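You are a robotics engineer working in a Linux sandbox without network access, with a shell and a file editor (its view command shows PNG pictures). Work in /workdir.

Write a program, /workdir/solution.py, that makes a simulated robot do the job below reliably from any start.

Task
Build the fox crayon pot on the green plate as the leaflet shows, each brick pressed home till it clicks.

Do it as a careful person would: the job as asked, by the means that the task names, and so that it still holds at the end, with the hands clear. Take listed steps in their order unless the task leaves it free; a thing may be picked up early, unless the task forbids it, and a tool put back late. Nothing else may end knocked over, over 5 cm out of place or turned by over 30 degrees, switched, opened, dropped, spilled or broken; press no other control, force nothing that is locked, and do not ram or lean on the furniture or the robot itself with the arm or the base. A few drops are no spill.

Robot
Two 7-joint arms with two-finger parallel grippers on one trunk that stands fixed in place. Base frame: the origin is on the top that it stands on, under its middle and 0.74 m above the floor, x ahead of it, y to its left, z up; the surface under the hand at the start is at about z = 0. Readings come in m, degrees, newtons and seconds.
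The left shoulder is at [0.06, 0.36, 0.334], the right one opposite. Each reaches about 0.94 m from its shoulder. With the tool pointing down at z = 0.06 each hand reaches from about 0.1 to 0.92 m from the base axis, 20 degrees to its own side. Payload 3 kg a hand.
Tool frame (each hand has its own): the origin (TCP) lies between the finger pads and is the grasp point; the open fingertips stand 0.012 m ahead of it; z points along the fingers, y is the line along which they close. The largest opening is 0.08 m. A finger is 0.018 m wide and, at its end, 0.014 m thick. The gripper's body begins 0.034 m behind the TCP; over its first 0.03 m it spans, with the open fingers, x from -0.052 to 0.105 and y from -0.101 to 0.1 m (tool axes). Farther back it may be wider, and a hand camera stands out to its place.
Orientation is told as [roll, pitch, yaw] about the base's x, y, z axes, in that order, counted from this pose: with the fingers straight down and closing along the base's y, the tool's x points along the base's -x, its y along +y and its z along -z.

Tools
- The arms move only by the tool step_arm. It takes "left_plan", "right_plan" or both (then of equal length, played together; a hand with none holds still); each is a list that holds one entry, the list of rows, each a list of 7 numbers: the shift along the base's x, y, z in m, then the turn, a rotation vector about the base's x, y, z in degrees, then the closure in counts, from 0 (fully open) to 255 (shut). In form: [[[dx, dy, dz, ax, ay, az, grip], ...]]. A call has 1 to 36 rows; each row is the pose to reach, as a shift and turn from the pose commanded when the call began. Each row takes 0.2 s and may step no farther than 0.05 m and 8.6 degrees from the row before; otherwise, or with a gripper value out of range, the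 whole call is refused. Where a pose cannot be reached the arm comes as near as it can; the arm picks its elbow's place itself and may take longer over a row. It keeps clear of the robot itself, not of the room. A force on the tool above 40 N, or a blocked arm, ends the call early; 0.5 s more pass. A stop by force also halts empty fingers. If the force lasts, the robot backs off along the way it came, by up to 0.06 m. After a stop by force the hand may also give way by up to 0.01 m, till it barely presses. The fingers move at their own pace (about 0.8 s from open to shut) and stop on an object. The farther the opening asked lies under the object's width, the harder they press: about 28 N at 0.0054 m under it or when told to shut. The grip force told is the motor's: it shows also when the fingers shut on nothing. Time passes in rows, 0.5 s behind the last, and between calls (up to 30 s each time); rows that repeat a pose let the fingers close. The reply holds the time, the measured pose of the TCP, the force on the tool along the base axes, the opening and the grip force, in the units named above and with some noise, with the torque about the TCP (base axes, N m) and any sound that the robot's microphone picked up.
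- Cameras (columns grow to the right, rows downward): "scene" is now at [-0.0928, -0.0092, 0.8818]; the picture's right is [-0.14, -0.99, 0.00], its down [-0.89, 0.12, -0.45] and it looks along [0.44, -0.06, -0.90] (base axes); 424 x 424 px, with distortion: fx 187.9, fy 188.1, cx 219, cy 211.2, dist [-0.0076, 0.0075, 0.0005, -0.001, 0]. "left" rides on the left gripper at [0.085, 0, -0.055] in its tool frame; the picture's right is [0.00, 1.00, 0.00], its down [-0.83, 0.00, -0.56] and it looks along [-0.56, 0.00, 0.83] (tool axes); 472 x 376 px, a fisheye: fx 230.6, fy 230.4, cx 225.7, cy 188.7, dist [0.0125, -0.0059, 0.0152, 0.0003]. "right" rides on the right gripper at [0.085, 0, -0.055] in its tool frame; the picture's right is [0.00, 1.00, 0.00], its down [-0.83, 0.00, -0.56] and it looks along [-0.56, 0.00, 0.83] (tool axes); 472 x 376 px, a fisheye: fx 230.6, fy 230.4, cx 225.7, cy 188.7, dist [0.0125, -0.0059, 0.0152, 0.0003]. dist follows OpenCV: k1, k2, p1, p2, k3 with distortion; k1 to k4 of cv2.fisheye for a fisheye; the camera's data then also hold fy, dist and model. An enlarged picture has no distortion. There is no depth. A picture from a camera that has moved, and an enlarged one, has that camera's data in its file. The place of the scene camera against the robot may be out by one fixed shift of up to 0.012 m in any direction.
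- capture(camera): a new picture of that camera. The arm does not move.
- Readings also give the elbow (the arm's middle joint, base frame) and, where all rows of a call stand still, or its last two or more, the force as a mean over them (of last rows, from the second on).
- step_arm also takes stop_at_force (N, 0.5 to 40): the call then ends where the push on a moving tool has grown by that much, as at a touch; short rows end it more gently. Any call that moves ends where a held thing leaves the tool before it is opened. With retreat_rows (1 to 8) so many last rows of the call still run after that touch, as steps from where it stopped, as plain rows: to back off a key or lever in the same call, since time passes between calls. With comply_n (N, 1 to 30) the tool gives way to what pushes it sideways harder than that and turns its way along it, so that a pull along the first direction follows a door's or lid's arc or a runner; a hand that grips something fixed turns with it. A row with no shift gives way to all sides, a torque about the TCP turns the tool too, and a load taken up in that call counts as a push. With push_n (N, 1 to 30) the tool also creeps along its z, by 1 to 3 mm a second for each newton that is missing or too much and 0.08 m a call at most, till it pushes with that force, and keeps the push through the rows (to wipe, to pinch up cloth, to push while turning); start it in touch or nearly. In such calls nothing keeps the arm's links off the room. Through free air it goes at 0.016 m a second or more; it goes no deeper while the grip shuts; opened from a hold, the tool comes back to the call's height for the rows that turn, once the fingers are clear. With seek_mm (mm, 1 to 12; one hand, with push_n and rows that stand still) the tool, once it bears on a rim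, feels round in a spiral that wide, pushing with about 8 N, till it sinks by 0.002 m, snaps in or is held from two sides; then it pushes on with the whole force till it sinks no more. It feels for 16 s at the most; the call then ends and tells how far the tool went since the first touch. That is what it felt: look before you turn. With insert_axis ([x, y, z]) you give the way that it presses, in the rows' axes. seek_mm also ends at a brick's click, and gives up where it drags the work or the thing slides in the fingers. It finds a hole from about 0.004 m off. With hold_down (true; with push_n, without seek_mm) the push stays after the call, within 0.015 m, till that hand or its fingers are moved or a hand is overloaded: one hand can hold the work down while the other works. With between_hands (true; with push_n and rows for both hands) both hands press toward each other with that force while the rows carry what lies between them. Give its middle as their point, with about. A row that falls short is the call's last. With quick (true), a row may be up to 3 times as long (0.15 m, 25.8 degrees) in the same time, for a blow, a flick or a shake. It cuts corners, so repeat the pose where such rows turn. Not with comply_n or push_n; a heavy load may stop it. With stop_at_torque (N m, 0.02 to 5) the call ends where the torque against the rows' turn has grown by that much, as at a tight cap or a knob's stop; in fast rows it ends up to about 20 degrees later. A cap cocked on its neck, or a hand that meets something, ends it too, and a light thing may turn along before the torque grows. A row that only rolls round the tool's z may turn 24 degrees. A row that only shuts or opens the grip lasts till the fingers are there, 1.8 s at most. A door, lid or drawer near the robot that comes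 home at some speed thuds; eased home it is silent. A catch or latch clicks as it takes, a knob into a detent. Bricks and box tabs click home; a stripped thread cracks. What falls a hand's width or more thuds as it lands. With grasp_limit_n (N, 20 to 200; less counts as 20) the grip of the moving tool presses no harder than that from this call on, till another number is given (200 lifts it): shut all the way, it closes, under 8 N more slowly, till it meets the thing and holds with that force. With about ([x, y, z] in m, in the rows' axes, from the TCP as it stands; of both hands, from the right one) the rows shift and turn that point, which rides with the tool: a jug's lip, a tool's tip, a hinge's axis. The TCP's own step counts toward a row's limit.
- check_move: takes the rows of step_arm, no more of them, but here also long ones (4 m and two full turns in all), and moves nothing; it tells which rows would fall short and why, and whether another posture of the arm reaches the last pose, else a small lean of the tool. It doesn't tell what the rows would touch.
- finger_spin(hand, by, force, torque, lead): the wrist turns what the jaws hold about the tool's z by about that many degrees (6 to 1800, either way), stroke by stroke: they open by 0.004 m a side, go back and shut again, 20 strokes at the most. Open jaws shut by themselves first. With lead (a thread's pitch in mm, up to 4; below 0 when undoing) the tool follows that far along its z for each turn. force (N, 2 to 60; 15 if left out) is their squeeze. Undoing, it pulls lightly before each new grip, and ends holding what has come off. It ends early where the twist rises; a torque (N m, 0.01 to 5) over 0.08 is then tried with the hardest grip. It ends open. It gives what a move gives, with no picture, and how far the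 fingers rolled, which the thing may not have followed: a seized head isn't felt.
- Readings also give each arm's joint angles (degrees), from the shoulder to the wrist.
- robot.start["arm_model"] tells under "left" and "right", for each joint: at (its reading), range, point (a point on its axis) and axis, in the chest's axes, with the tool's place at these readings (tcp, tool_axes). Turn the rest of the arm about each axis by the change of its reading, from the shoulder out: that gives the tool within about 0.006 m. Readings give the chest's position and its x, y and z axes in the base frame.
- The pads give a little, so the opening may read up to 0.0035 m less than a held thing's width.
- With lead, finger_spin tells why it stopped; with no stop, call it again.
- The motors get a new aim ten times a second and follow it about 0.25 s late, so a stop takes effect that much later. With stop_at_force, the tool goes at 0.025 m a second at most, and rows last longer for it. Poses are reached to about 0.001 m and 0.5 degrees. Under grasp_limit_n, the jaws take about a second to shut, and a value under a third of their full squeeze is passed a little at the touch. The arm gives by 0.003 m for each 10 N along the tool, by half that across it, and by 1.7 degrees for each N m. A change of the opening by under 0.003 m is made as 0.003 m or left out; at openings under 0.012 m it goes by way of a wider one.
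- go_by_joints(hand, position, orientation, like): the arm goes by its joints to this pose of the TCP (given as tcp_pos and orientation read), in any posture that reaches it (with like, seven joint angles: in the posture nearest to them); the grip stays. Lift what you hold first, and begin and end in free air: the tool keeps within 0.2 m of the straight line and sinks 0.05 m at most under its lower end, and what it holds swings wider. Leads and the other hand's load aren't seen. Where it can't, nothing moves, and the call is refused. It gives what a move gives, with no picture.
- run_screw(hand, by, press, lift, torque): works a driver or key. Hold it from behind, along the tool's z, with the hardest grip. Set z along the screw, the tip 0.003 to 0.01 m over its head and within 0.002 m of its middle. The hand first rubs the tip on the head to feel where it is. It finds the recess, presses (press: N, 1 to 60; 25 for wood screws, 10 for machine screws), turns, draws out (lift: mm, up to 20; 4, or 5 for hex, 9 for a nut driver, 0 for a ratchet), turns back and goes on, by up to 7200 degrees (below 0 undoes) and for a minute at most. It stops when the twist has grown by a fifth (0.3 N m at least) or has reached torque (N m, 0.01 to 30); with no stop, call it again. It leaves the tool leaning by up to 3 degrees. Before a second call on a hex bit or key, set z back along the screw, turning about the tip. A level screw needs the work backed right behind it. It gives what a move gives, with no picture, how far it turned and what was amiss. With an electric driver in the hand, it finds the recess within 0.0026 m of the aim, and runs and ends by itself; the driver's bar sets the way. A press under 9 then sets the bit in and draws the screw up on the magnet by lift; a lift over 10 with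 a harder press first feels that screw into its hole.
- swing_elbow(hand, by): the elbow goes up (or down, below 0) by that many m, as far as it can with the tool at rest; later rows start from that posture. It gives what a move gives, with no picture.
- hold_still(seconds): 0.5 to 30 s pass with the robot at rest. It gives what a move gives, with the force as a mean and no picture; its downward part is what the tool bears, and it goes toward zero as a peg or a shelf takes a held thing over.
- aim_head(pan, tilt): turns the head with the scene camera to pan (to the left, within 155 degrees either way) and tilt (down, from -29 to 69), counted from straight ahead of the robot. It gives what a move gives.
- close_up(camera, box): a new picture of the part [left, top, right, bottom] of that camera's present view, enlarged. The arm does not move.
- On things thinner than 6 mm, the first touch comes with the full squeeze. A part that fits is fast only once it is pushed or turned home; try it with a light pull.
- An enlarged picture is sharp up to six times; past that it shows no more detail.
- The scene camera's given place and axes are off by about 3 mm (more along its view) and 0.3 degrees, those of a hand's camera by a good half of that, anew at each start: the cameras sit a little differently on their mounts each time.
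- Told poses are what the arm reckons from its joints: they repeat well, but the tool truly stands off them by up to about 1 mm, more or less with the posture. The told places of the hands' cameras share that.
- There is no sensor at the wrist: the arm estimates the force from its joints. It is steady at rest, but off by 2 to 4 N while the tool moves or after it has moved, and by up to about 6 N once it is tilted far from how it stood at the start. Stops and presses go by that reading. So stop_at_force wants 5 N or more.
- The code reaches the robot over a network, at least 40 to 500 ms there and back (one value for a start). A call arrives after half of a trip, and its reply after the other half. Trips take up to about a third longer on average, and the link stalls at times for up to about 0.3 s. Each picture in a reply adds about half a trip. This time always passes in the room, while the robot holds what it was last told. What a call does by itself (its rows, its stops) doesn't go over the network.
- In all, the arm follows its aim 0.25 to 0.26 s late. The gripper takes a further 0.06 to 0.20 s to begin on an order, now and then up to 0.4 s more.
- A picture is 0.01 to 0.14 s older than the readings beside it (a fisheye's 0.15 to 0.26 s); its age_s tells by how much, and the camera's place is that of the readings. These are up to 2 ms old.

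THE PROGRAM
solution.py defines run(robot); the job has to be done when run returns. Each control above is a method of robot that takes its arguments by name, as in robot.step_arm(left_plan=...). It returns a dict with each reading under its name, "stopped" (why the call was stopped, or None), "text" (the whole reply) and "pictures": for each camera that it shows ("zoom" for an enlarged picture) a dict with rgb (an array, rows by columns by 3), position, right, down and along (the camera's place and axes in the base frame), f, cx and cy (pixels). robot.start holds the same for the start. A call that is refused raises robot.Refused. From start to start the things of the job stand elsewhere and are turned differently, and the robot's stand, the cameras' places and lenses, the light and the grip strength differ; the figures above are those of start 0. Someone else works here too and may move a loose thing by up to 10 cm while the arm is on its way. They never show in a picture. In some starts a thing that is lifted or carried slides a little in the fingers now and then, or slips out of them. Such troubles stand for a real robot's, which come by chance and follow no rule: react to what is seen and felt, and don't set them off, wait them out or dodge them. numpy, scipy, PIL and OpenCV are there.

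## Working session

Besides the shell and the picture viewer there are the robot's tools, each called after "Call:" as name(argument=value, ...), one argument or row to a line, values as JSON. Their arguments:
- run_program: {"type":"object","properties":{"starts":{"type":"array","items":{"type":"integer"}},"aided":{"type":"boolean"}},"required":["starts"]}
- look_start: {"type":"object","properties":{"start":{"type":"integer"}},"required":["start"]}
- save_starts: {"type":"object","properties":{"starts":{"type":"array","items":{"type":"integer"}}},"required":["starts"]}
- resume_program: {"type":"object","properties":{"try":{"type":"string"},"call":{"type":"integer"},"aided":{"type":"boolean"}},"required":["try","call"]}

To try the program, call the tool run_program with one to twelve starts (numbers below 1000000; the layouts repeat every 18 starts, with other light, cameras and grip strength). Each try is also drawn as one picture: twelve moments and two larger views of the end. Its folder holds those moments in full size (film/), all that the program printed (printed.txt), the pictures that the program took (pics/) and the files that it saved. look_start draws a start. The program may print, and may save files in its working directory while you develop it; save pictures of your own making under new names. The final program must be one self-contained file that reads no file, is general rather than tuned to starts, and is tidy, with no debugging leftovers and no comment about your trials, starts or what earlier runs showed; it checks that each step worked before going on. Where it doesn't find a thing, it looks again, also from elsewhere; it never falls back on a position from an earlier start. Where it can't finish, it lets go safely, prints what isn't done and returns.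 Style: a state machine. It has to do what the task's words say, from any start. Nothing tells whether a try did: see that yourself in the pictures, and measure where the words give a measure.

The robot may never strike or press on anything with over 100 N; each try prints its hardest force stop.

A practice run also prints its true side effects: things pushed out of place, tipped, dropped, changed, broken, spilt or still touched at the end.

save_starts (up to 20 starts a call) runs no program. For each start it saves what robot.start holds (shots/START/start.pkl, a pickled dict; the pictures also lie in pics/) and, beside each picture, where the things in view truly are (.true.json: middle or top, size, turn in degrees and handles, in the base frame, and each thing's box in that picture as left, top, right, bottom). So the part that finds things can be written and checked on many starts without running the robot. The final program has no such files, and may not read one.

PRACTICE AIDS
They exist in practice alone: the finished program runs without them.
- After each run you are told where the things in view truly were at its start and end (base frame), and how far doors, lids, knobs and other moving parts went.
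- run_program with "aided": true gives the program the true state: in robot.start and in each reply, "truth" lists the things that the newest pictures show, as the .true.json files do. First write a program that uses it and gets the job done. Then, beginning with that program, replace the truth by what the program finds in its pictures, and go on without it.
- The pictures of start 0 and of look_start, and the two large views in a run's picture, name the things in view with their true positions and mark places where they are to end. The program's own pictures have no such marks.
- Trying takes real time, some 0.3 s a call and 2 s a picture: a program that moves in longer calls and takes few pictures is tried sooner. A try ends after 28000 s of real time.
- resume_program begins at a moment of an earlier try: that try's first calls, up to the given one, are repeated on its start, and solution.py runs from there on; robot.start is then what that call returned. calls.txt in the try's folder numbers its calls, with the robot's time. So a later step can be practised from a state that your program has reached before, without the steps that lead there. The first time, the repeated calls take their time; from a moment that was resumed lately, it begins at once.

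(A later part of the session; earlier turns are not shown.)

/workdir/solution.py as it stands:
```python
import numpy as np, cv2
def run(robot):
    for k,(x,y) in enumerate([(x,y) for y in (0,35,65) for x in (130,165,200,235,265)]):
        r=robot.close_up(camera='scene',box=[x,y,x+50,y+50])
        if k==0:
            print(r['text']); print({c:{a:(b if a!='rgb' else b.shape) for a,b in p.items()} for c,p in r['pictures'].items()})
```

View /workdir/pics/leaf.png

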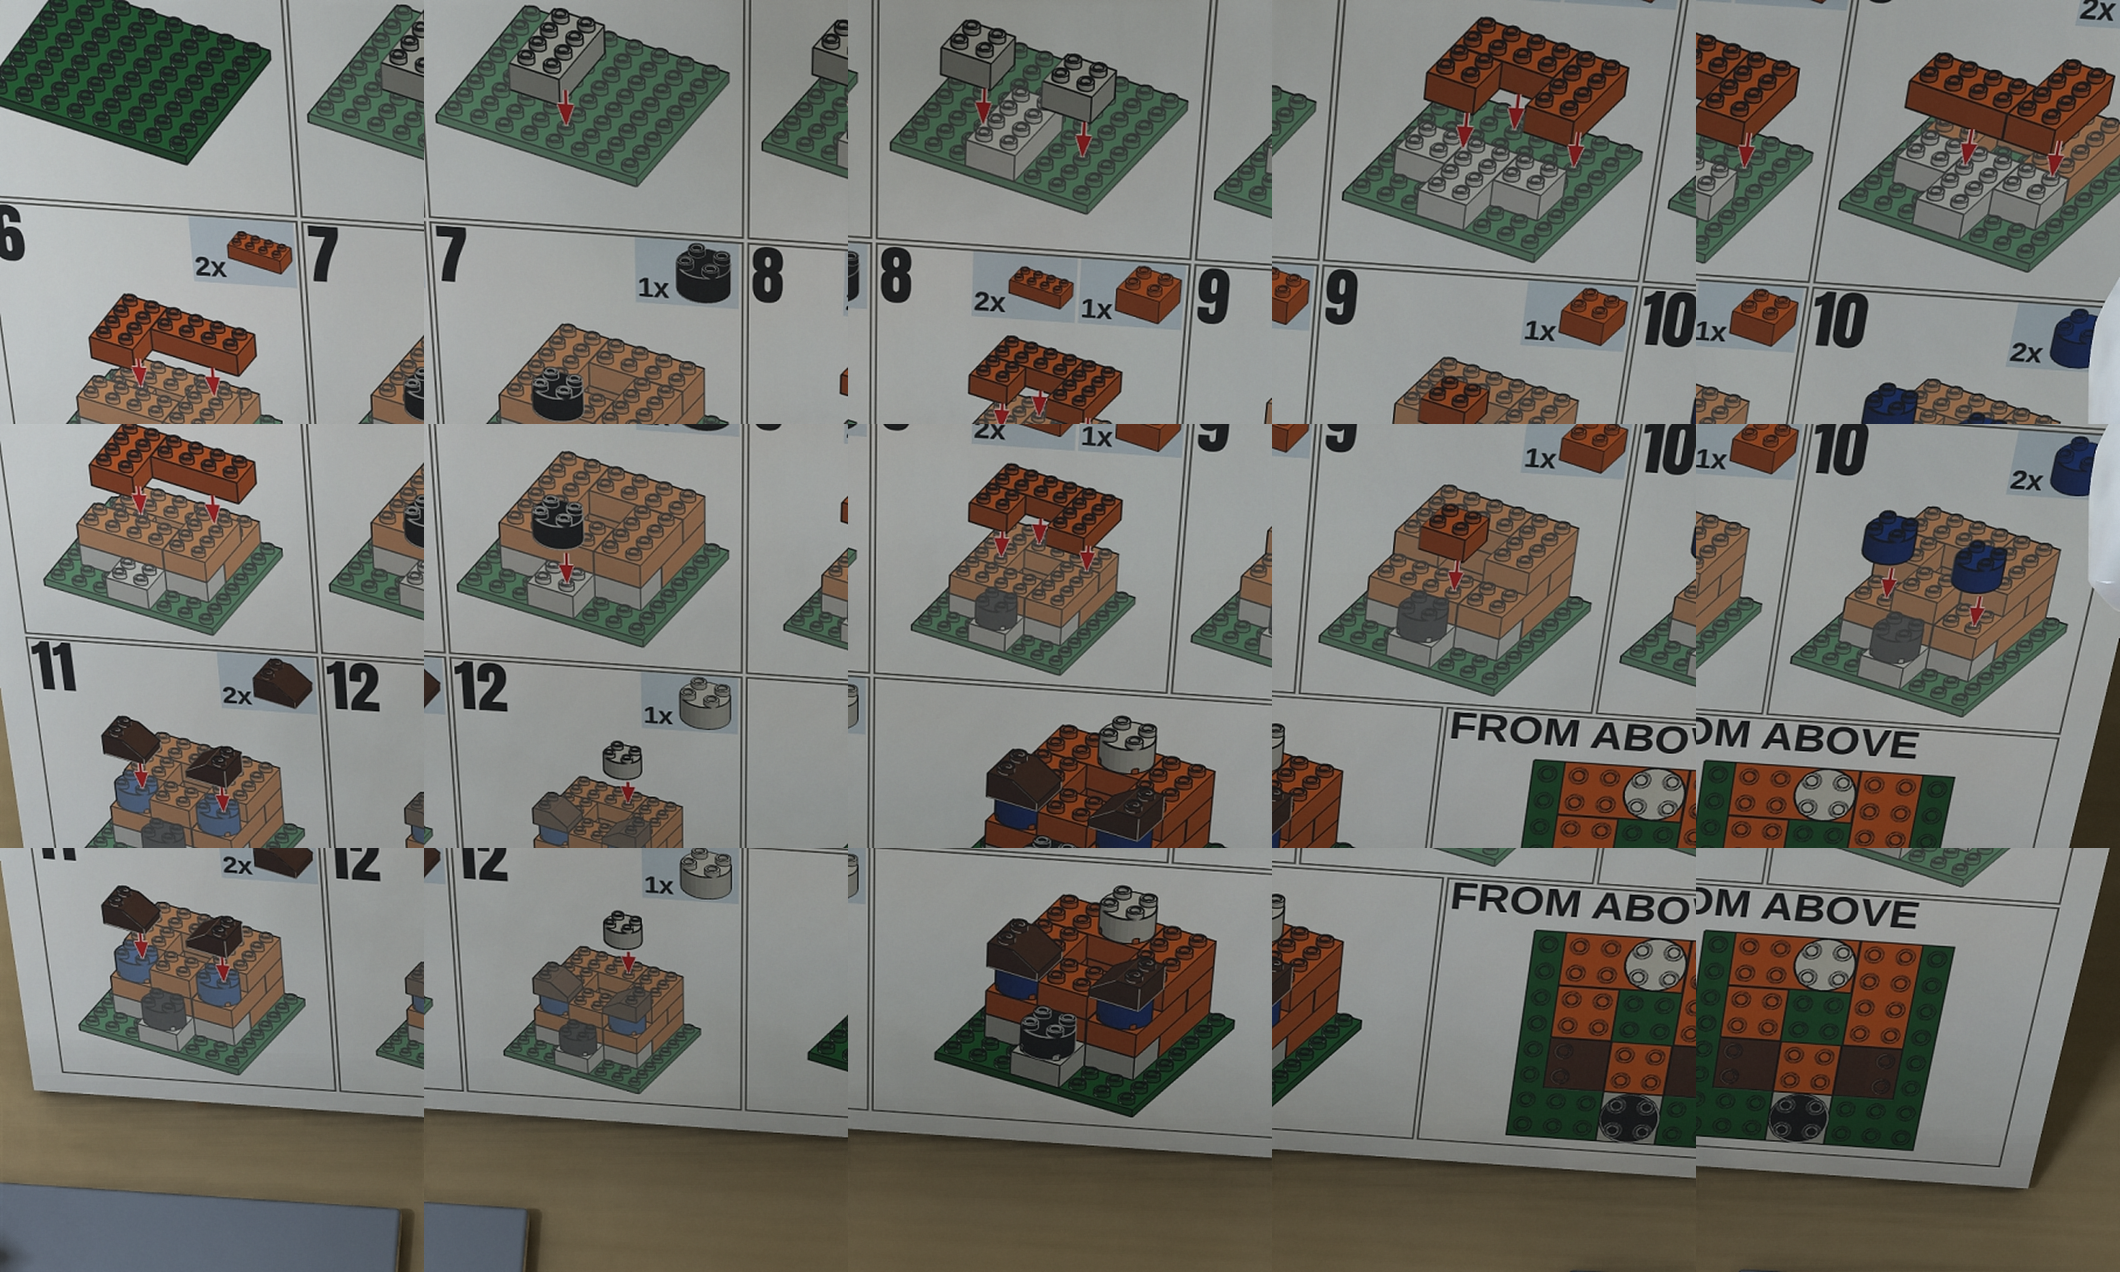

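```bash
cd /workdir; python3 -c "
import cv2, numpy as np,glob,json
f=sorted(glob.glob('runs/003_start4/pics/*zoom*.png'))
J=[json.load(open(x[:-3]+'json')) for x in f]
W,H=1700,1000
o=np.zeros((H,W,3),np.uint8)
for x,j in zip(f,J):
    im=cv2.imread(x); s=J[0]['f']/j['f']
    M=np.array([[s,0,J[0]['cx']-s*j['cx']],[0,s,J[0]['cy']-s*j['cy']]])
    w=cv2.warpAffine(im,M,(W,H)); m=cv2.warpAffine(np.ones(im.shape[:2],np.uint8),M,(W,H),flags=cv2.INTER_NEAREST)
    m=cv2.erode(m,np.ones((3,3),np.uint8))
    o[m>0]=w[m>0]
o=np.clip(o*1.5,0,255).astype(np.uint8)
cv2.imwrite('pics/leaf2.png',o)
cv2.imwrite('pics/leaf3.png',cv2.resize(o[0:300,280:950],None,fx=3,fy=3,interpolation=cv2.INTER_CUBIC))
cv2.imwrite('pics/leaf4.png',cv2.resize(o[0:300,900:1600],None,fx=3,fy=3,interpolation=cv2.INTER_CUBIC))
cv2.imwrite('pics/leaf5.png',cv2.resize(o[260:560,20:1000],None,fx=2.1,fy=2.1,interpolation=cv2.INTER_CUBIC))
cv2.imwrite('pics/leaf6.png',cv2.resize(o[550:880,650:1500],None,fx=2.4,fy=2.4,interpolation=cv2.INTER_CUBIC))
"
```

```text
(no output)
```

View /workdir/pics/leaf3.png

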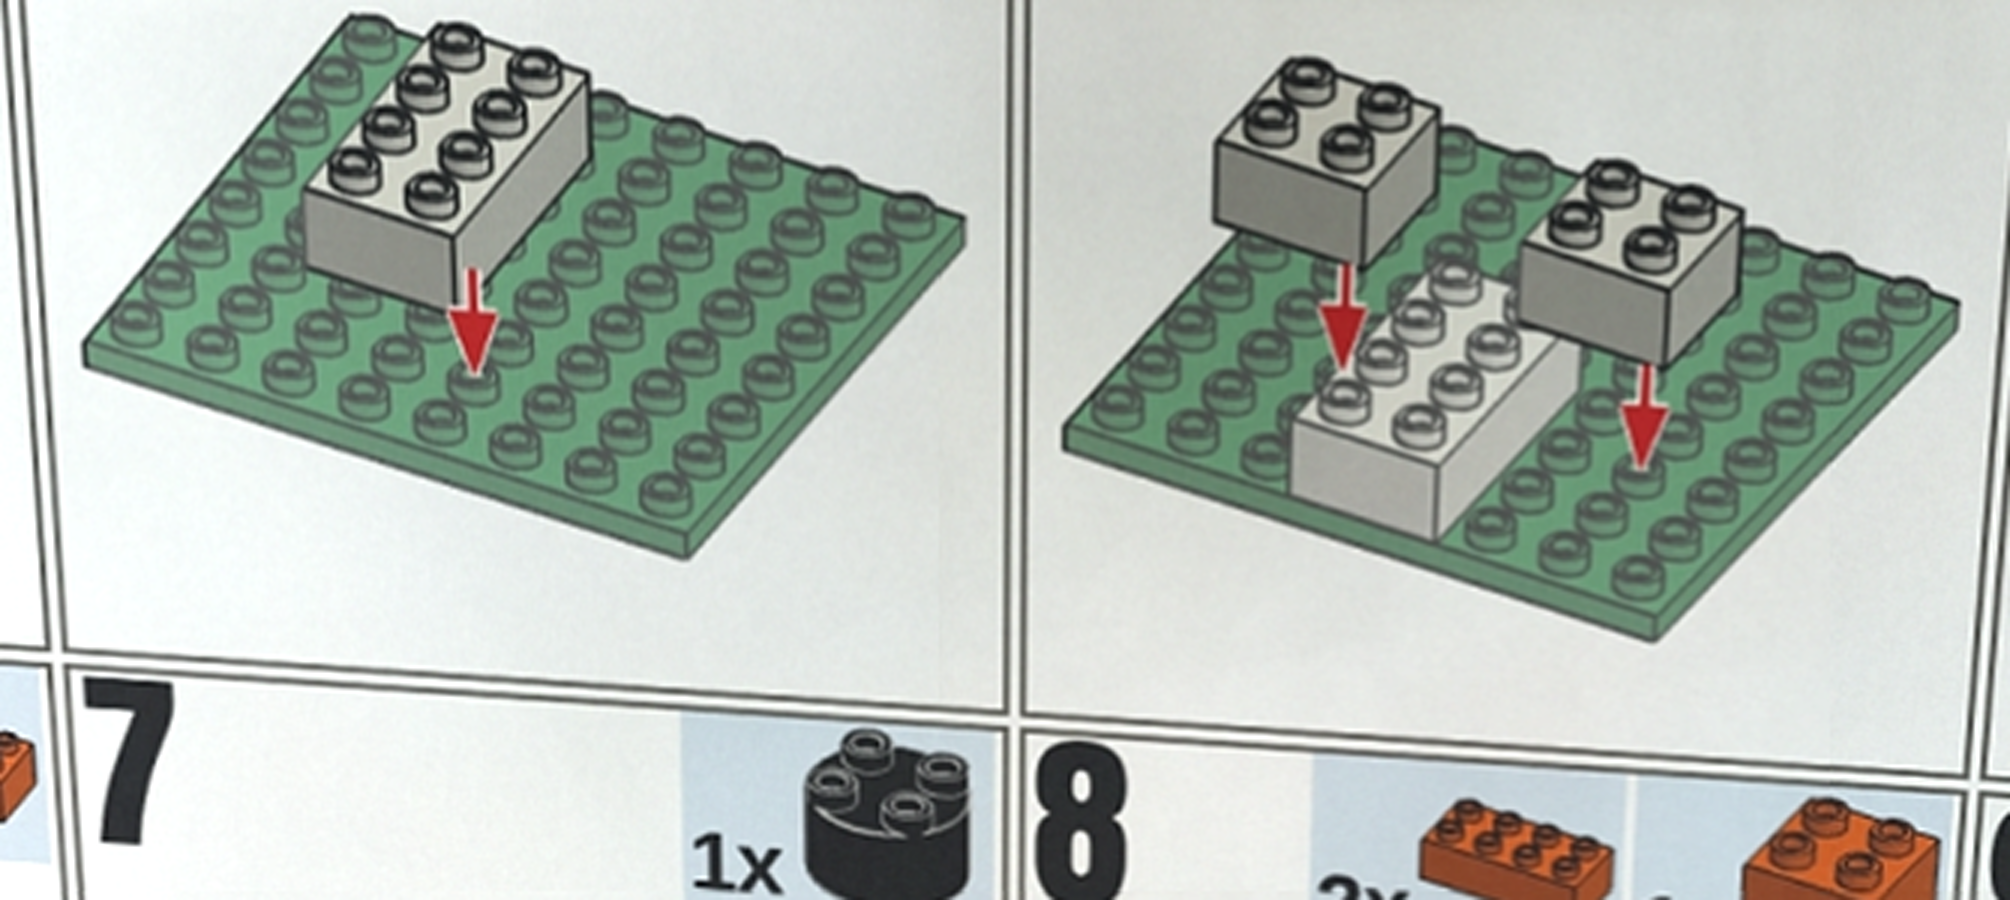

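View /workdir/pics/leaf4.png

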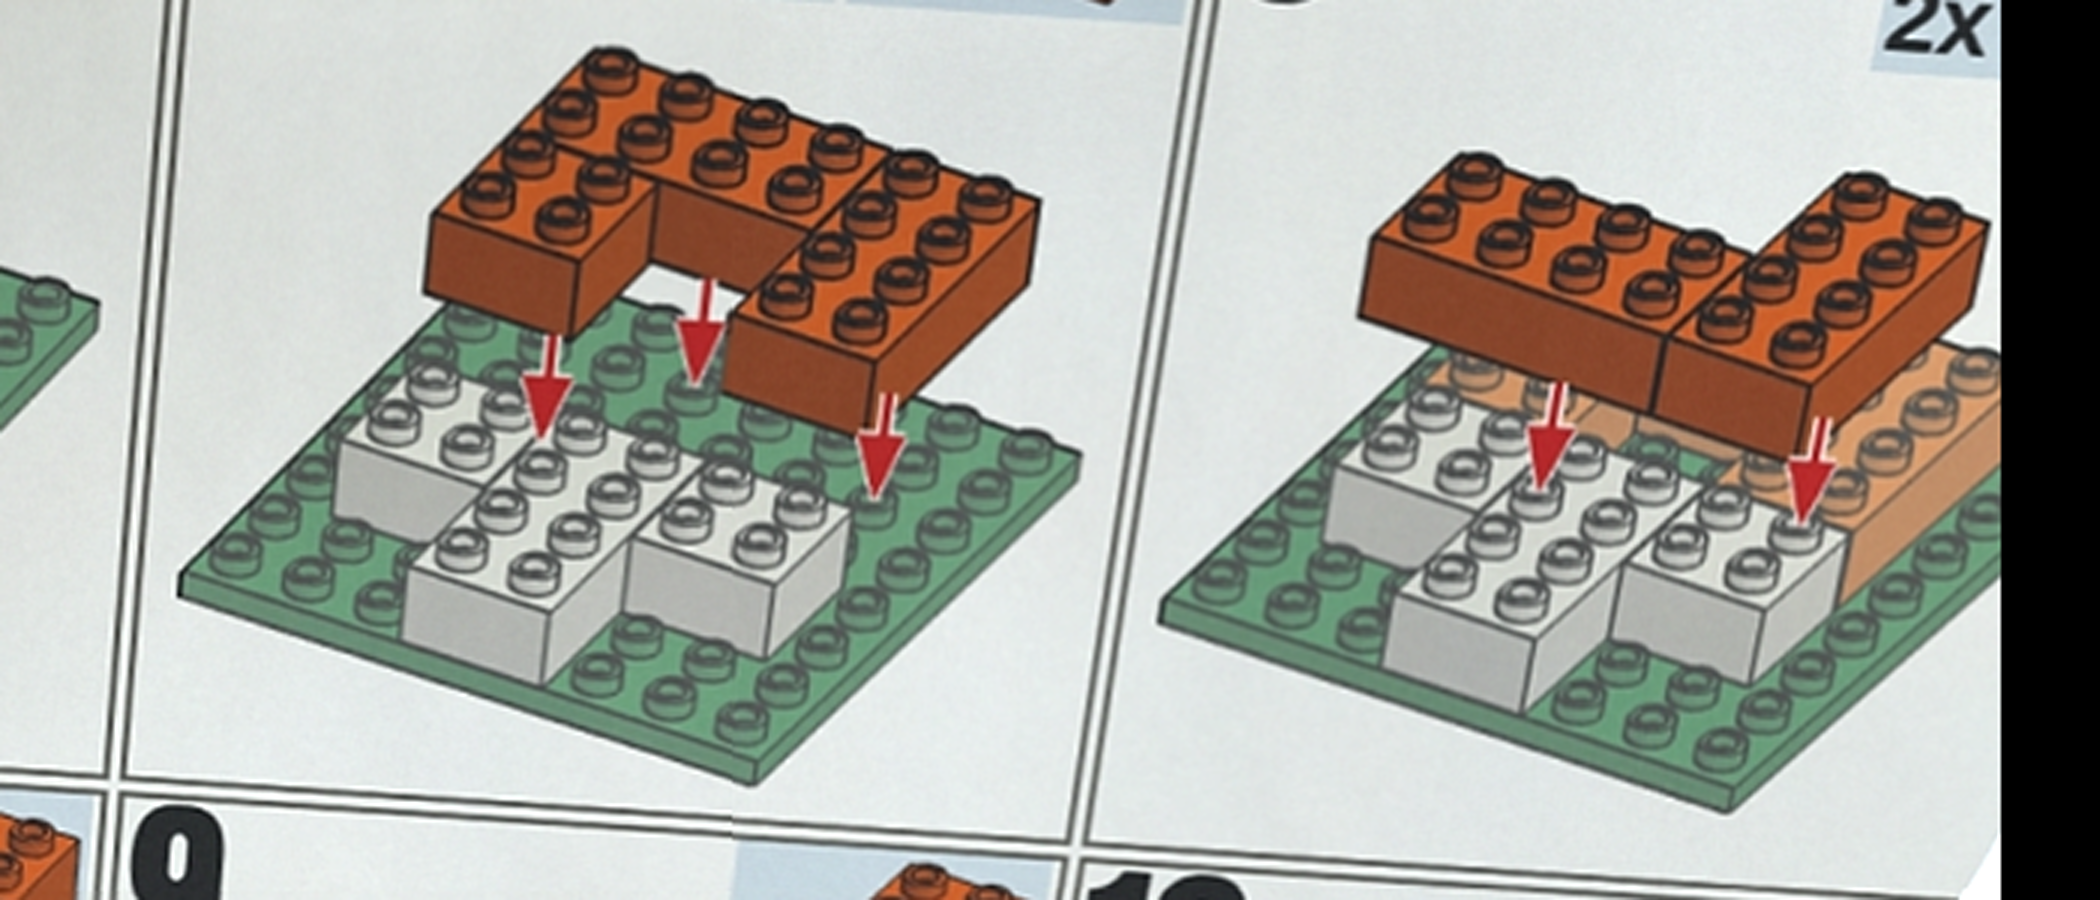

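View /workdir/pics/leaf5.png

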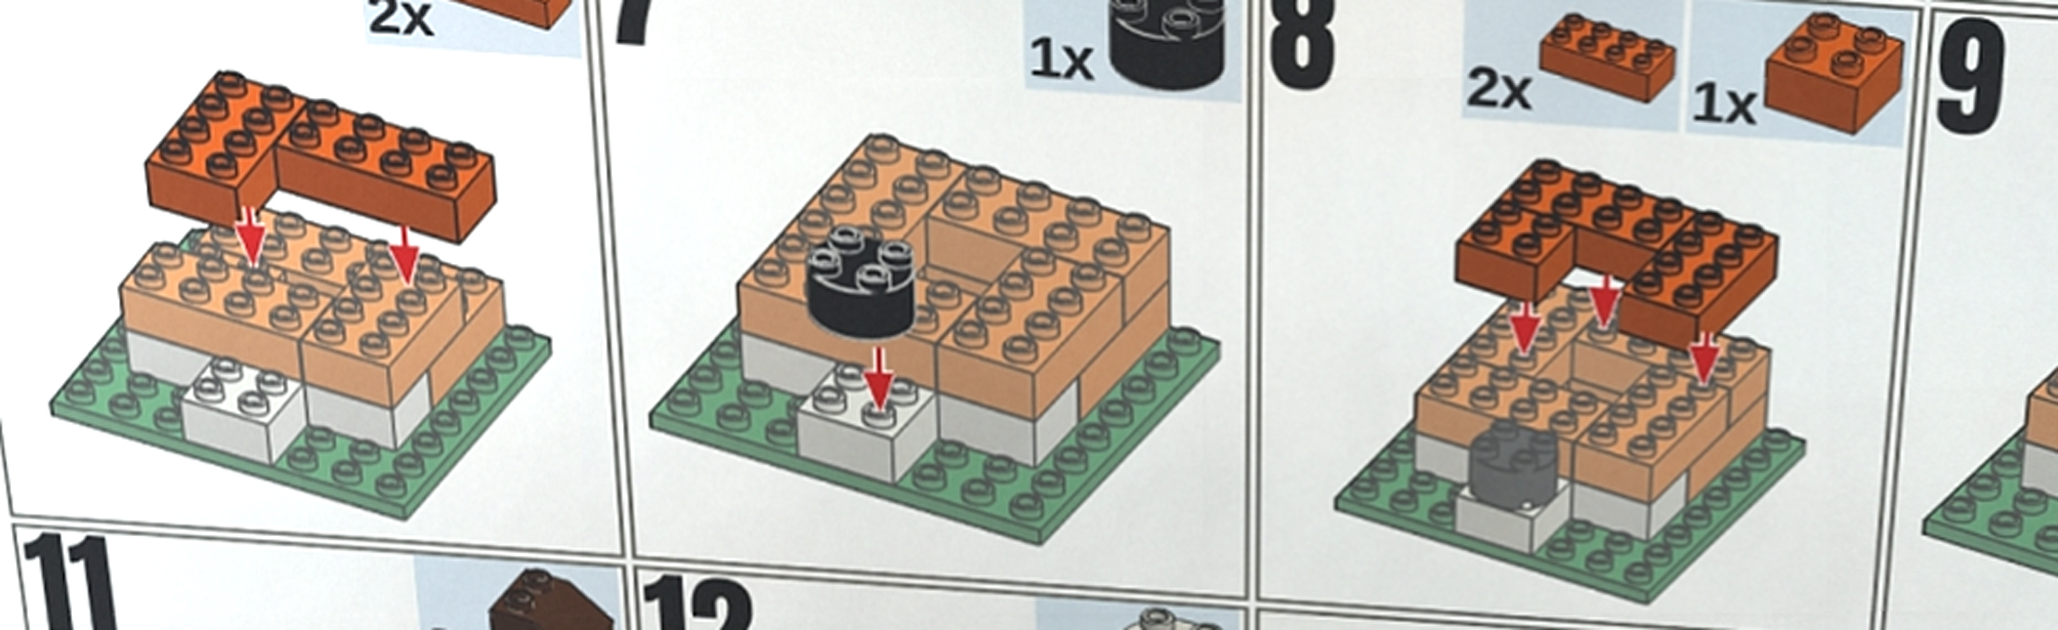

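View /workdir/pics/leaf6.png

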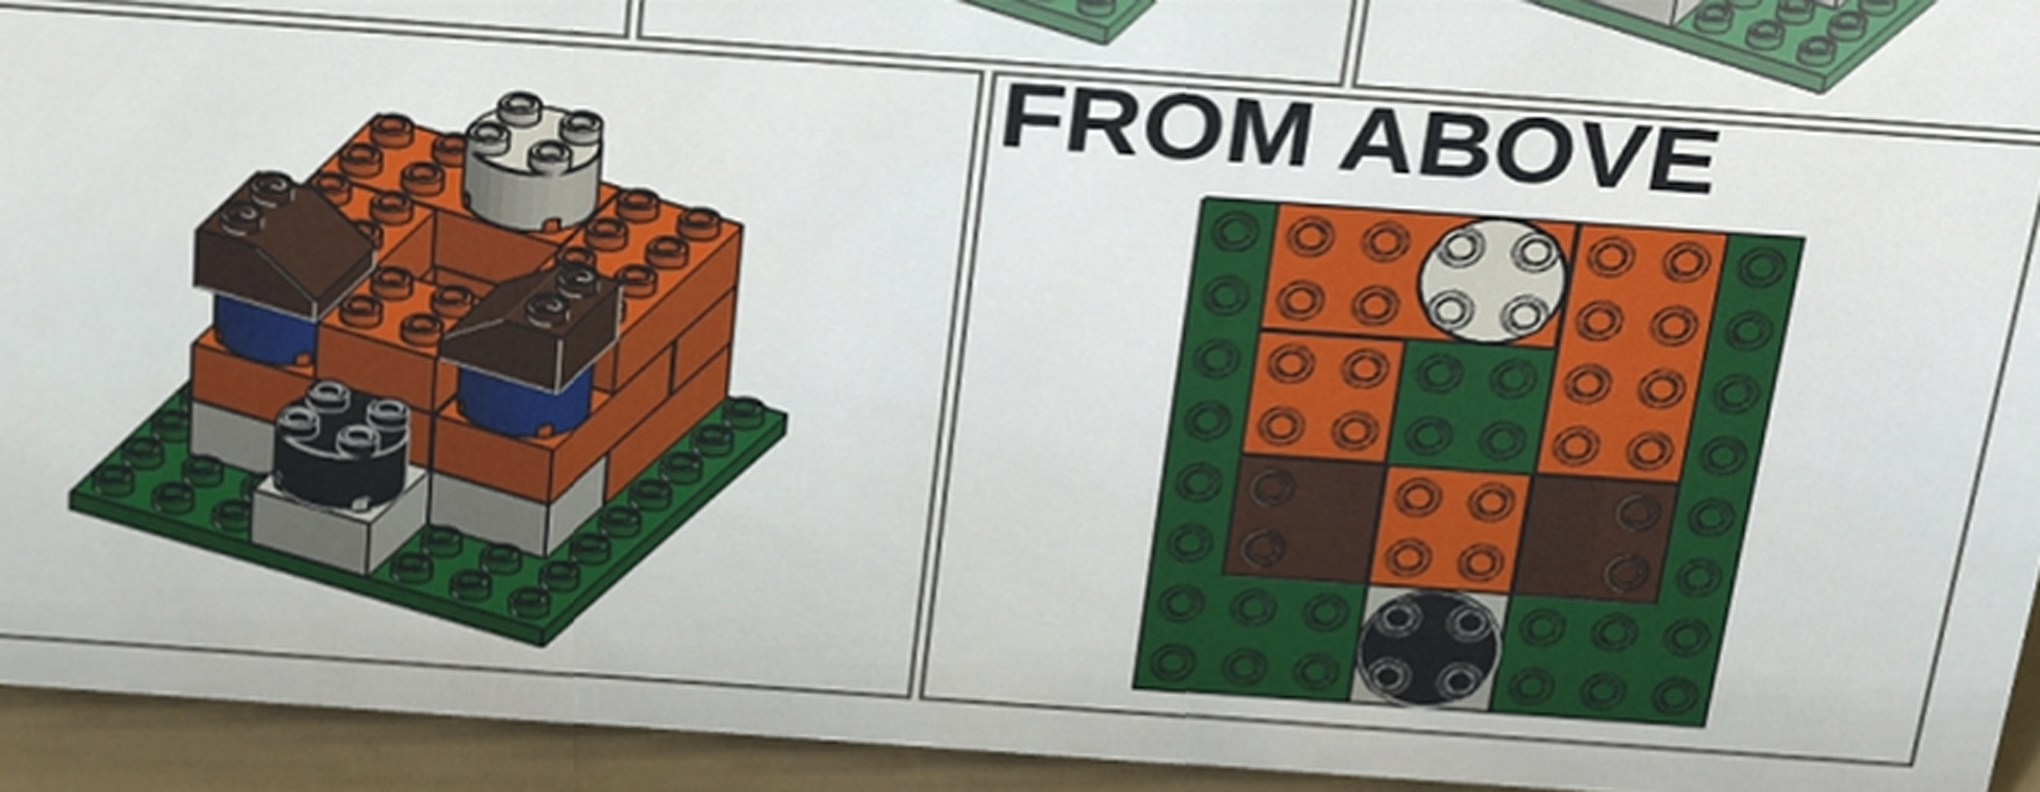

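```bash
cd /workdir; mkdir -p dev; cat > dev/lib0.py <<'E'
import numpy as np, cv2, time
from scipy.spatial.transform import Rotation as Rot
R0=np.diag([-1.,1,-1])
def rpy(o): return Rot.from_euler('xyz',o,degrees=True).as_matrix()@R0
class A:
    def __init__(s,robot): s.r=robot; s.last=robot.start; s.grip={'left':0,'right':0}
    def pose(s,h): return np.array(s.last[h+'_tcp_pos']), rpy(s.last[h+'_orientation'])
    def show(s,h,tag=''):
        l=s.last
        print(tag,'t',l['clock'],l[h+'_tcp_pos'],l[h+'_orientation'],'F',l[h+'_force'],'T',l[h+'_torque'],'w',l[h+'_gripper_width'],l[h+'_finger_force'],'stop',l['stopped'],list(l.get('pictures',{})), {k:v for k,v in l.items() if 'sound' in k})
    def move(s,h,p=None,o=None,grip=None,step=0.04,hold=0,**kw):
        p0,Ra=s.pose(h)
        d=np.zeros(3) if p is None else np.array(p)-p0
        rv=np.zeros(3) if o is None else Rot.from_matrix(rpy(o)@Ra.T).as_rotvec(degrees=True)
        if grip is not None: s.grip[h]=grip
        n=int(max(1,np.ceil(np.linalg.norm(d)/step),np.ceil(np.linalg.norm(rv)/8)))
        rows=[[*map(float,d*k/n),*map(float,rv*k/n),s.grip[h]] for k in range(1,n+1)]
        rows+= [rows[-1]]*hold
        t=time.time()
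        s.last=s.r.step_arm(**{h+'_plan':[rows]},**kw)
        s.show(h,'%.1fs'%(time.time()-t))
        return s.last
E
cat dev/lib0.py > solution.py; cat >> solution.py <<'E'
def run(robot):
    a=A(robot); h='right'
    r=a.move(h,[0.40,-0.05,0.12],[0,0,0]); print(r['text']); print(r.keys())
    for c,p in r['pictures'].items(): print(c,type(p))
    t=time.time();robot.capture(camera=h);print(time.time()-t)
    t=time.time();r=robot.close_up(camera=h,box=[120,40,330,250]);print(time.time()-t,r['text'],r['pictures']['zoom']['rgb'].shape)
    a.move(h,[0.317,-0.215,0.08],[0,0,89])
    robot.capture(camera=h)
    r=robot.close_up(camera=h,box=[146,90,306,250])
    a.move(h,[0.317,-0.215,0.026],[0,0,89],grip=80,step=0.02)
    a.move(h,grip=255)
    robot.capture(camera=h)
    r=robot.close_up(camera=h,box=[126,176,326,376])
    a.move(h,[0.317,-0.215,0.08])
    a.move(h,[0.39,-0.041,0.08],[0,0,89])
    robot.capture(camera=h)
    a.move(h,[0.39,-0.041,0.036],[0,0,89],step=0.02)
    robot.capture(camera=h)
    r=robot.close_up(camera=h,box=[126,176,326,376])
    r=a.move(h,[0.39,-0.041,0.020],step=0.002,stop_at_force=6); print(r['text'])
    r=robot.close_up(camera=h,box=[126,176,326,376])
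    r=a.move(h,hold=5,push_n=25,seek_mm=3); print(r['text'])
    r=robot.close_up(camera=h,box=[126,176,326,376])
    r=a.move(h,grip=100)
    p,_=a.pose(h)
    r=a.move(h,p+[0,0,0.06])
    r=robot.close_up(camera=h,box=[126,76,326,276])
    print(r.get('truth'))
E
```

```text
(no output)
```

Call:
run_program(
  starts=[4],
  aided=true,
)

```text
start 4: the program ran to its end; ended at 36 s after 23 calls; force stops 0; side effects: none; picture: runs/004_start4/film.png
truly, at the start (base frame, m): green base plate middle [0.39, -0.009, 0.005], turned 179.0 degrees; white two-by-four brick middle [0.317, -0.215, 0.018], turned 90.0 degrees; white two-by-two brick middle [0.411, -0.225, 0.018], turned 88.0 degrees; white two-by-two brick middle [0.241, -0.133, 0.015], turned 12.0 degrees; orange two-by-two brick middle [0.407, -0.172, 0.018], turned 152.0 degrees; orange two-by-four brick middle [0.345, -0.39, 0.018], turned -155.0 degrees; orange two-by-four brick middle [0.472, 0.239, 0.018], turned -128.0 degrees; orange two-by-four brick middle [0.448, -0.314, 0.018], turned 167.0 degrees; orange two-by-four brick middle [0.256, 0.265, 0.018], turned 92.0 degrees; orange two-by-four brick middle [0.239, 0.164, 0.018], turned -119.0 degrees; orange two-by-four brick middle [0.318, -0.31, 0.018], turned -89.0 degrees; black round brick middle [0.311, 0.125, 0.018], turned 136.0 degrees; orange two-by-two brick middle [0.327, 0.197, 0.018], turned -15.0 degrees; orange two-by-four brick middle [0.315, 0.33, 0.018], turned -88.0 degrees; orange two-by-four brick middle [0.394, 0.115, 0.018], turned -65.0 degrees; orange two-by-two brick middle [0.43, -0.395, 0.018], turned -84.0 degrees
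truly, at the end (base frame, m): green base plate middle [0.392, -0.01, 0.005], turned 178.0 degrees; white two-by-four brick middle [0.392, -0.039, 0.022], turned 89.0 degrees; white two-by-two brick middle [0.411, -0.225, 0.018], turned 88.0 degrees; white two-by-two brick middle [0.241, -0.133, 0.015], turned 12.0 degrees; orange two-by-two brick middle [0.407, -0.172, 0.018], turned 152.0 degrees; orange two-by-four brick middle [0.345, -0.39, 0.018], turned -155.0 degrees; orange two-by-four brick middle [0.472, 0.239, 0.018], turned -128.0 degrees; orange two-by-four brick middle [0.448, -0.314, 0.018], turned 167.0 degrees; orange two-by-four brick middle [0.256, 0.265, 0.018], turned 92.0 degrees; orange two-by-four brick middle [0.239, 0.164, 0.018], turned -119.0 degrees; orange two-by-four brick middle [0.318, -0.31, 0.018], turned -89.0 degrees; black round brick middle [0.311, 0.125, 0.018], turned 136.0 degrees; orange two-by-two brick middle [0.327, 0.197, 0.018], turned -15.0 degrees; orange two-by-four brick middle [0.315, 0.33, 0.018], turned -88.0 degrees; orange two-by-four brick middle [0.394, 0.115, 0.018], turned -65.0 degrees; blue round brick middle [0.201, -0.226, 0.015], turned -159.0 degrees
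 None [] {}
[{'name': 'green base plate', 'centre': [0.392, -0.01, 0.005], 'size': [0.128, 0.128, 0.011], 'yaw': 178.0, 'tilt': 0, 'foot_top_z': [0.0, 0.011]}, {'name': 'white two-by-four brick', 'centre': [0.392, -0.039, 0.022], 'size': [0.064, 0.032, 0.023], 'yaw': 89.0, 'tilt': 0, 'foot_top_z': [0.01, 0.034]}, {'name': 'white two-by-two brick', 'centre': [0.411, -0.225, 0.018], 'size': [0.032, 0.032, 0.023], 'yaw': 88.0, 'tilt': 0, 'foot_top_z': [0.006, 0.029]}, {'name': 'white two-by-two brick', 'centre': [0.241, -0.133, 0.015], 'size': [0.032, 0.032, 0.023], 'yaw': 12.0, 'tilt': 11, 'foot_top_z': [0.0, 0.03]}, {'name': 'orange two-by-two brick', 'centre': [0.407, -0.172, 0.018], 'size': [0.032, 0.032, 0.023], 'yaw': 152.0, 'tilt': 0, 'foot_top_z': [0.006, 0.029]}, {'name': 'orange two-by-four brick', 'centre': [0.345, -0.39, 0.018], 'size': [0.064, 0.032, 0.023], 'yaw': -155.0, 'tilt': 0, 'foot_top_z': [0.006, 0.029]}, {'name': 'orange two-by-four brick', 'centre': [0.472, 0.239, 0.018], 'size': [0.064, 0.032, 0.023], 'yaw': -128.0, 'tilt': 0, 'foot_top_z': [0.006, 0.029]}, {'name': 'orange two-by-four brick', 'centre': [0.448, -0.314, 0.018], 'size': [0.064, 0.032, 0.023], 'yaw': 167.0, 'tilt': 0, 'foot_top_z': [0.006, 0.029]}, {'name': 'orange two-by-four brick', 'centre': [0.256, 0.265, 0.018], 'size': [0.064, 0.032, 0.023], 'yaw': 92.0, 'tilt': 0, 'foot_top_z': [0.006, 0.029]}, {'name': 'orange two-by-four brick', 'centre': [0.239, 0.164, 0.018], 'size': [0.064, 0.032, 0.023], 'yaw': -119.0, 'tilt': 0, 'foot_top_z': [0.006, 0.029]}, {'name': 'orange two-by-four brick', 'centre': [0.318, -0.31, 0.018], 'size': [0.064, 0.032, 0.023], 'yaw': -89.0, 'tilt': 0, 'foot_top_z': [0.006, 0.029]}, {'name': 'black round brick', 'centre': [0.311, 0.125, 0.018], 'size': [0.032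, 0.032, 0.023], 'yaw': 136.0, 'tilt': 0, 'foot_top_z': [0.006, 0.029]}, {'name': 'orange two-by-two brick', 'centre': [0.327, 0.197, 0.018], 'size': [0.032, 0.032, 0.023], 'yaw': -15.0, 'tilt': 0, 'foot_top_z': [0.006, 0.029]}, {'name': 'orange two-by-four brick', 'centre': [0.315, 0.33, 0.018], 'size': [0.064, 0.032, 0.023], 'yaw': -88.0, 'tilt': 0, 'foot_top_z': [0.006, 0.029]}, {'name': 'orange two-by-four brick', 'centre': [0.394, 0.115, 0.018], 'size': [0.064, 0.032, 0.023], 'yaw': -65.0, 'tilt': 0, 'foot_top_z': [0.006, 0.029]}, {'name': 'orange two-by-two brick', 'centre': [0.43, -0.395, 0.018], 'size': [0.032, 0.032, 0.023], 'yaw': -84.0, 'tilt': 0, 'foot_top_z': [0.006, 0.029]}]
```

```bash
cd /workdir; cut -c1-330 runs/004_start4/printed.txt; ls runs/004_start4/pics/*.png; cat > dev/mont.py <<'E'
import cv2, numpy as np, sys, glob
def mont(files,out,cols=3,size=None,label=True):
    ims=[]
    for f in files:
        im=cv2.imread(f) if isinstance(f,str) else f
        if size: 
            s=size/max(im.shape[:2]); im=cv2.resize(im,None,fx=s,fy=s,interpolation=cv2.INTER_CUBIC if s>1 else cv2.INTER_AREA)
        if isinstance(f,str) and label: cv2.putText(im,f.split('/')[-1][:-4],(4,14),0,0.5,(0,255,255),1)
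        ims.append(im)
    H=max(i.shape[0] for i in ims);W=max(i.shape[1] for i in ims)
    ims=[np.pad(i,((0,H-i.shape[0]),(0,W-i.shape[1]),(0,0))) for i in ims]
    while len(ims)%cols: ims.append(ims[0]*0)
    cv2.imwrite(out,np.vstack([np.hstack(ims[i:i+cols]) for i in range(0,len(ims),cols)]))
if __name__=='__main__':
    mont(sys.argv[4:],sys.argv[1],int(sys.argv[2]),int(sys.argv[3]))
E
python3 dev/mont.py pics/m.png 4 472 $(ls runs/004_start4/pics/*.png | grep -v 000_)
```

```text
2.3s t 2.9 [0.4008, -0.0512, 0.1198] [0.0, -0.1, 0.1] F [-1.4, -2.4, 0.9] T [0.39, -0.11, 0.09] w 0.0802 0.1 stop None [] {}
clock: 2.9
left_tcp_pos: [0.6707, 0.1623, 0.2966]
left_orientation: [0.0, 0.0, 0.0]
left_force: [0.9, 0.3, 1.8]
left_torque: [0.0, 0.05, -0.02]
left_gripper_width: 0.0802
left_finger_force: 0.0
left_joint angles: [14.6, 17.9, 3.7, 99.8, -1.3, 62.3, 18.8]
left_elbow: [0.2291, 0.3111, 0.6091]
right_tcp_pos: [0.4008, -0.0512, 0.1198]
right_orientation: [0.0, -0.1, 0.1]
right_force: [-1.4, -2.4, 0.9]
right_torque: [0.39, -0.11, 0.09]
right_gripper_width: 0.0802
right_finger_force: 0.1
right_joint angles: [20.2, 9.0, 20.9, 145.2, -7.3, 26.4, 47.4]
right_elbow: [0.168, -0.289, 0.6341]
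right joints allow a turn about the tool's z of: [70.0, -290.0]
chest position: [-0.0001, 0.0001, 0.334]
chest axes: [[1.0, 0.0, 0.0], [0.0, 1.0, 0.0], [0.0, 0.0, 1.0]]
dict_keys(['stopped', 'text', 'clock', 'left_tcp_pos', 'left_orientation', 'left_force', 'left_torque', 'left_gripper_width', 'left_finger_force', 'left_joint angles', 'left_elbow', 'right_tcp_pos', 'right_orientation', 'right_force', 'right_torque', 'right_gripper_width', 'right_finger_force', 'right_joint angles', 'right_elbow
0.6184051036834717
0.5272839069366455 1.78 times; it has an f, cx and cy of its own (472, 472, 3)
2.6s t 6.3 [0.317, -0.2143, 0.0799] [0.0, -0.1, 88.9] F [1.0, 2.6, 2.7] T [-0.08, 0.17, -0.08] w 0.0802 0.1 stop None [] {}
1.1s t 7.9 [0.317, -0.215, 0.0261] [0.0, 0.0, 88.8] F [2.4, -0.1, 0.2] T [0.11, 0.24, -0.05] w 0.0551 0.1 stop None [] {}
4.9s t 9.9 [0.3164, -0.2154, 0.0261] [0.0, 0.3, 88.8] F [-0.2, 1.7, 1.0] T [-0.05, -0.09, -0.06] w 0.0308 40.9 stop None [] {}
2.5s t 11.6 [0.3167, -0.2146, 0.0803] [0.0, 0.5, 88.8] F [-0.3, -0.5, -3.4] T [0.19, -0.04, -0.03] w 0.0308 40.8 stop None [] {}
2.5s t 13.3 [0.3904, -0.0411, 0.0794] [-0.1, -0.1, 89.2] F [-2.7, -0.6, 2.5] T [0.02, -0.2, -0.08] w 0.0308 40.5 stop None [] {}
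1.7s t 14.8 [0.3891, -0.0406, 0.0363] [-0.1, -0.2, 89.2] F [1.0, 1.6, 3.7] T [-0.09, 0.19, -0.03] w 0.0308 40.7 stop None [] {}
2.2s t 16.7 [0.39, -0.0405, 0.0307] [-0.1, -0.1, 89.2] F [0.6, 0.9, 3.6] T [0.01, 0.1, 0.07] w 0.0308 41.0 stop stopped in row 5 (right hand): the force on the tool changed by as much as was asked; the commanded pose now lies on the row's line, as far along as the tool got [] {}
clock: 16.7
left_tcp_pos: [0.6707, 0.1624, 0.2967]
left_orientation: [0.0, 0.0, 0.1]
left_force: [-1.4, -1.7, 2.9]
left_torque: [0.12, -0.22, -0.01]
left_gripper_width: 0.0802
left_finger_force: 0.1
left_joint angles: [14.6, 17.9, 3.7, 99.8, -1.3, 62.3, 18.8]
left_elbow: [0.229, 0.311, 0.6089]
right_tcp_pos: [0.39, -0.0405, 0.0307]
right_orientation: [-0.1, -0.1, 89.2]
right_force: [0.6, 0.9, 3.6]
right_torque: [0.01, 0.1, 0.07]
right_gripper_width: 0.0308
right_finger_force: 41.0
right_joint angles: [15.0, 26.3, 22.9, 141.2, -35.4, 17.2, -19.3]
right_elbow: [0.2528, -0.2751, 0.5841]
right joints allow a turn about the tool's z of: [210.0, -210.0]
chest position: [-0.0001, 0.0001, 0.334]
chest axes: [[1.0, 0.0, 0.0], [0.0, 1.0, 0.0], [0.0, 0.0, 1.0]]
stopped in row 5 (right hand): the force on the tool changed by as much as was asked; the commanded pose now lies on the row's line, as far along as the tool got
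26.5s t 33.8 [0.3926, -0.0398, 0.0305] [0.1, -0.1, 89.2] F [0.2, 2.0, 5.7] T [-0.39, -0.11, 0.12] w 0.0308 41.4 stop None [] {}
clock: 33.8
left_tcp_pos: [0.6707, 0.1623, 0.2968]
left_orientation: [0.0, 0.0, 0.1]
left_force: [-1.6, -1.7, 3.0]
left_mean force: [-1.43, -1.73, 2.91]
left_torque: [0.13, -0.21, -0.01]
left_gripper_width: 0.0802
left_finger_force: 0.1
left_joint angles: [14.6, 17.9, 3.7, 99.8, -1.3, 62.3, 18.8]
left_elbow: [0.229, 0.311, 0.6089]
right_tcp_pos: [0.3926, -0.0398, 0.0305]
right_orientation: [0.1, -0.1, 89.2]
right_force: [0.2, 2.0, 5.7]
right_mean force: [0.0, 1.26, 8.79]
right_torque: [-0.39, -0.11, 0.12]
right_gripper_width: 0.0308
right_finger_force: 41.4
right_joint angles: [14.9, 26.5, 23.0, 140.8, -34.8, 17.5, -20.0]
right_elbow: [0.254, -0.2752, 0.5831]
right joints allow a turn about the tool's z of: [210.0, -210.0]
the right tool went since the first touch: [0.0024, 0.0005, -0.0002]
chest position: [-0.0001, 0.0001, 0.334]
chest axes: [[1.0, 0.0, 0.0001], [0.0, 1.0, 0.0], [-0.0001, 0.0, 1.0]]
1.7s t 35.4 [0.3925, -0.0397, 0.0304] [0.1, -0.2, 89.3] F [-0.1, 2.0, -1.1] T [-0.09, -0.03, 0.02] w 0.0486 0.0 stop None [] {}
0.8s t 36.3 [0.3921, -0.0416, 0.0878] [0.0, -0.2, 89.2] F [0.1, 3.3, 0.0] T [-0.17, -0.02, 0.07] w 0.0486 0.0 stop None [] {}
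[{'name': 'green base plate', 'centre': [0.392, -0.01, 0.005], 'size': [0.128, 0.128, 0.011], 'yaw': 178.0, 'tilt': 0, 'foot_top_z': [0.0, 0.011]}, {'name': 'white two-by-four brick', 'centre': [0.392, -0.039, 0.022], 'size': [0.064, 0.032, 0.023], 'yaw': 89.0, 'tilt': 0, 'foot_top_z': [0.01, 0.034]}, {'name': 'white two-by-two 
runs/004_start4/pics/000_left.png
runs/004_start4/pics/000_right.png
runs/004_start4/pics/000_scene.png
runs/004_start4/pics/002_right.png
runs/004_start4/pics/003_zoom.png
runs/004_start4/pics/006_right.png
runs/004_start4/pics/007_zoom.png
runs/004_start4/pics/010_right.png
runs/004_start4/pics/011_zoom.png
runs/004_start4/pics/015_right.png
runs/004_start4/pics/017_right.png
runs/004_start4/pics/018_zoom.png
runs/004_start4/pics/021_zoom.png
runs/004_start4/pics/024_zoom.png
runs/004_start4/pics/027_zoom.png
```

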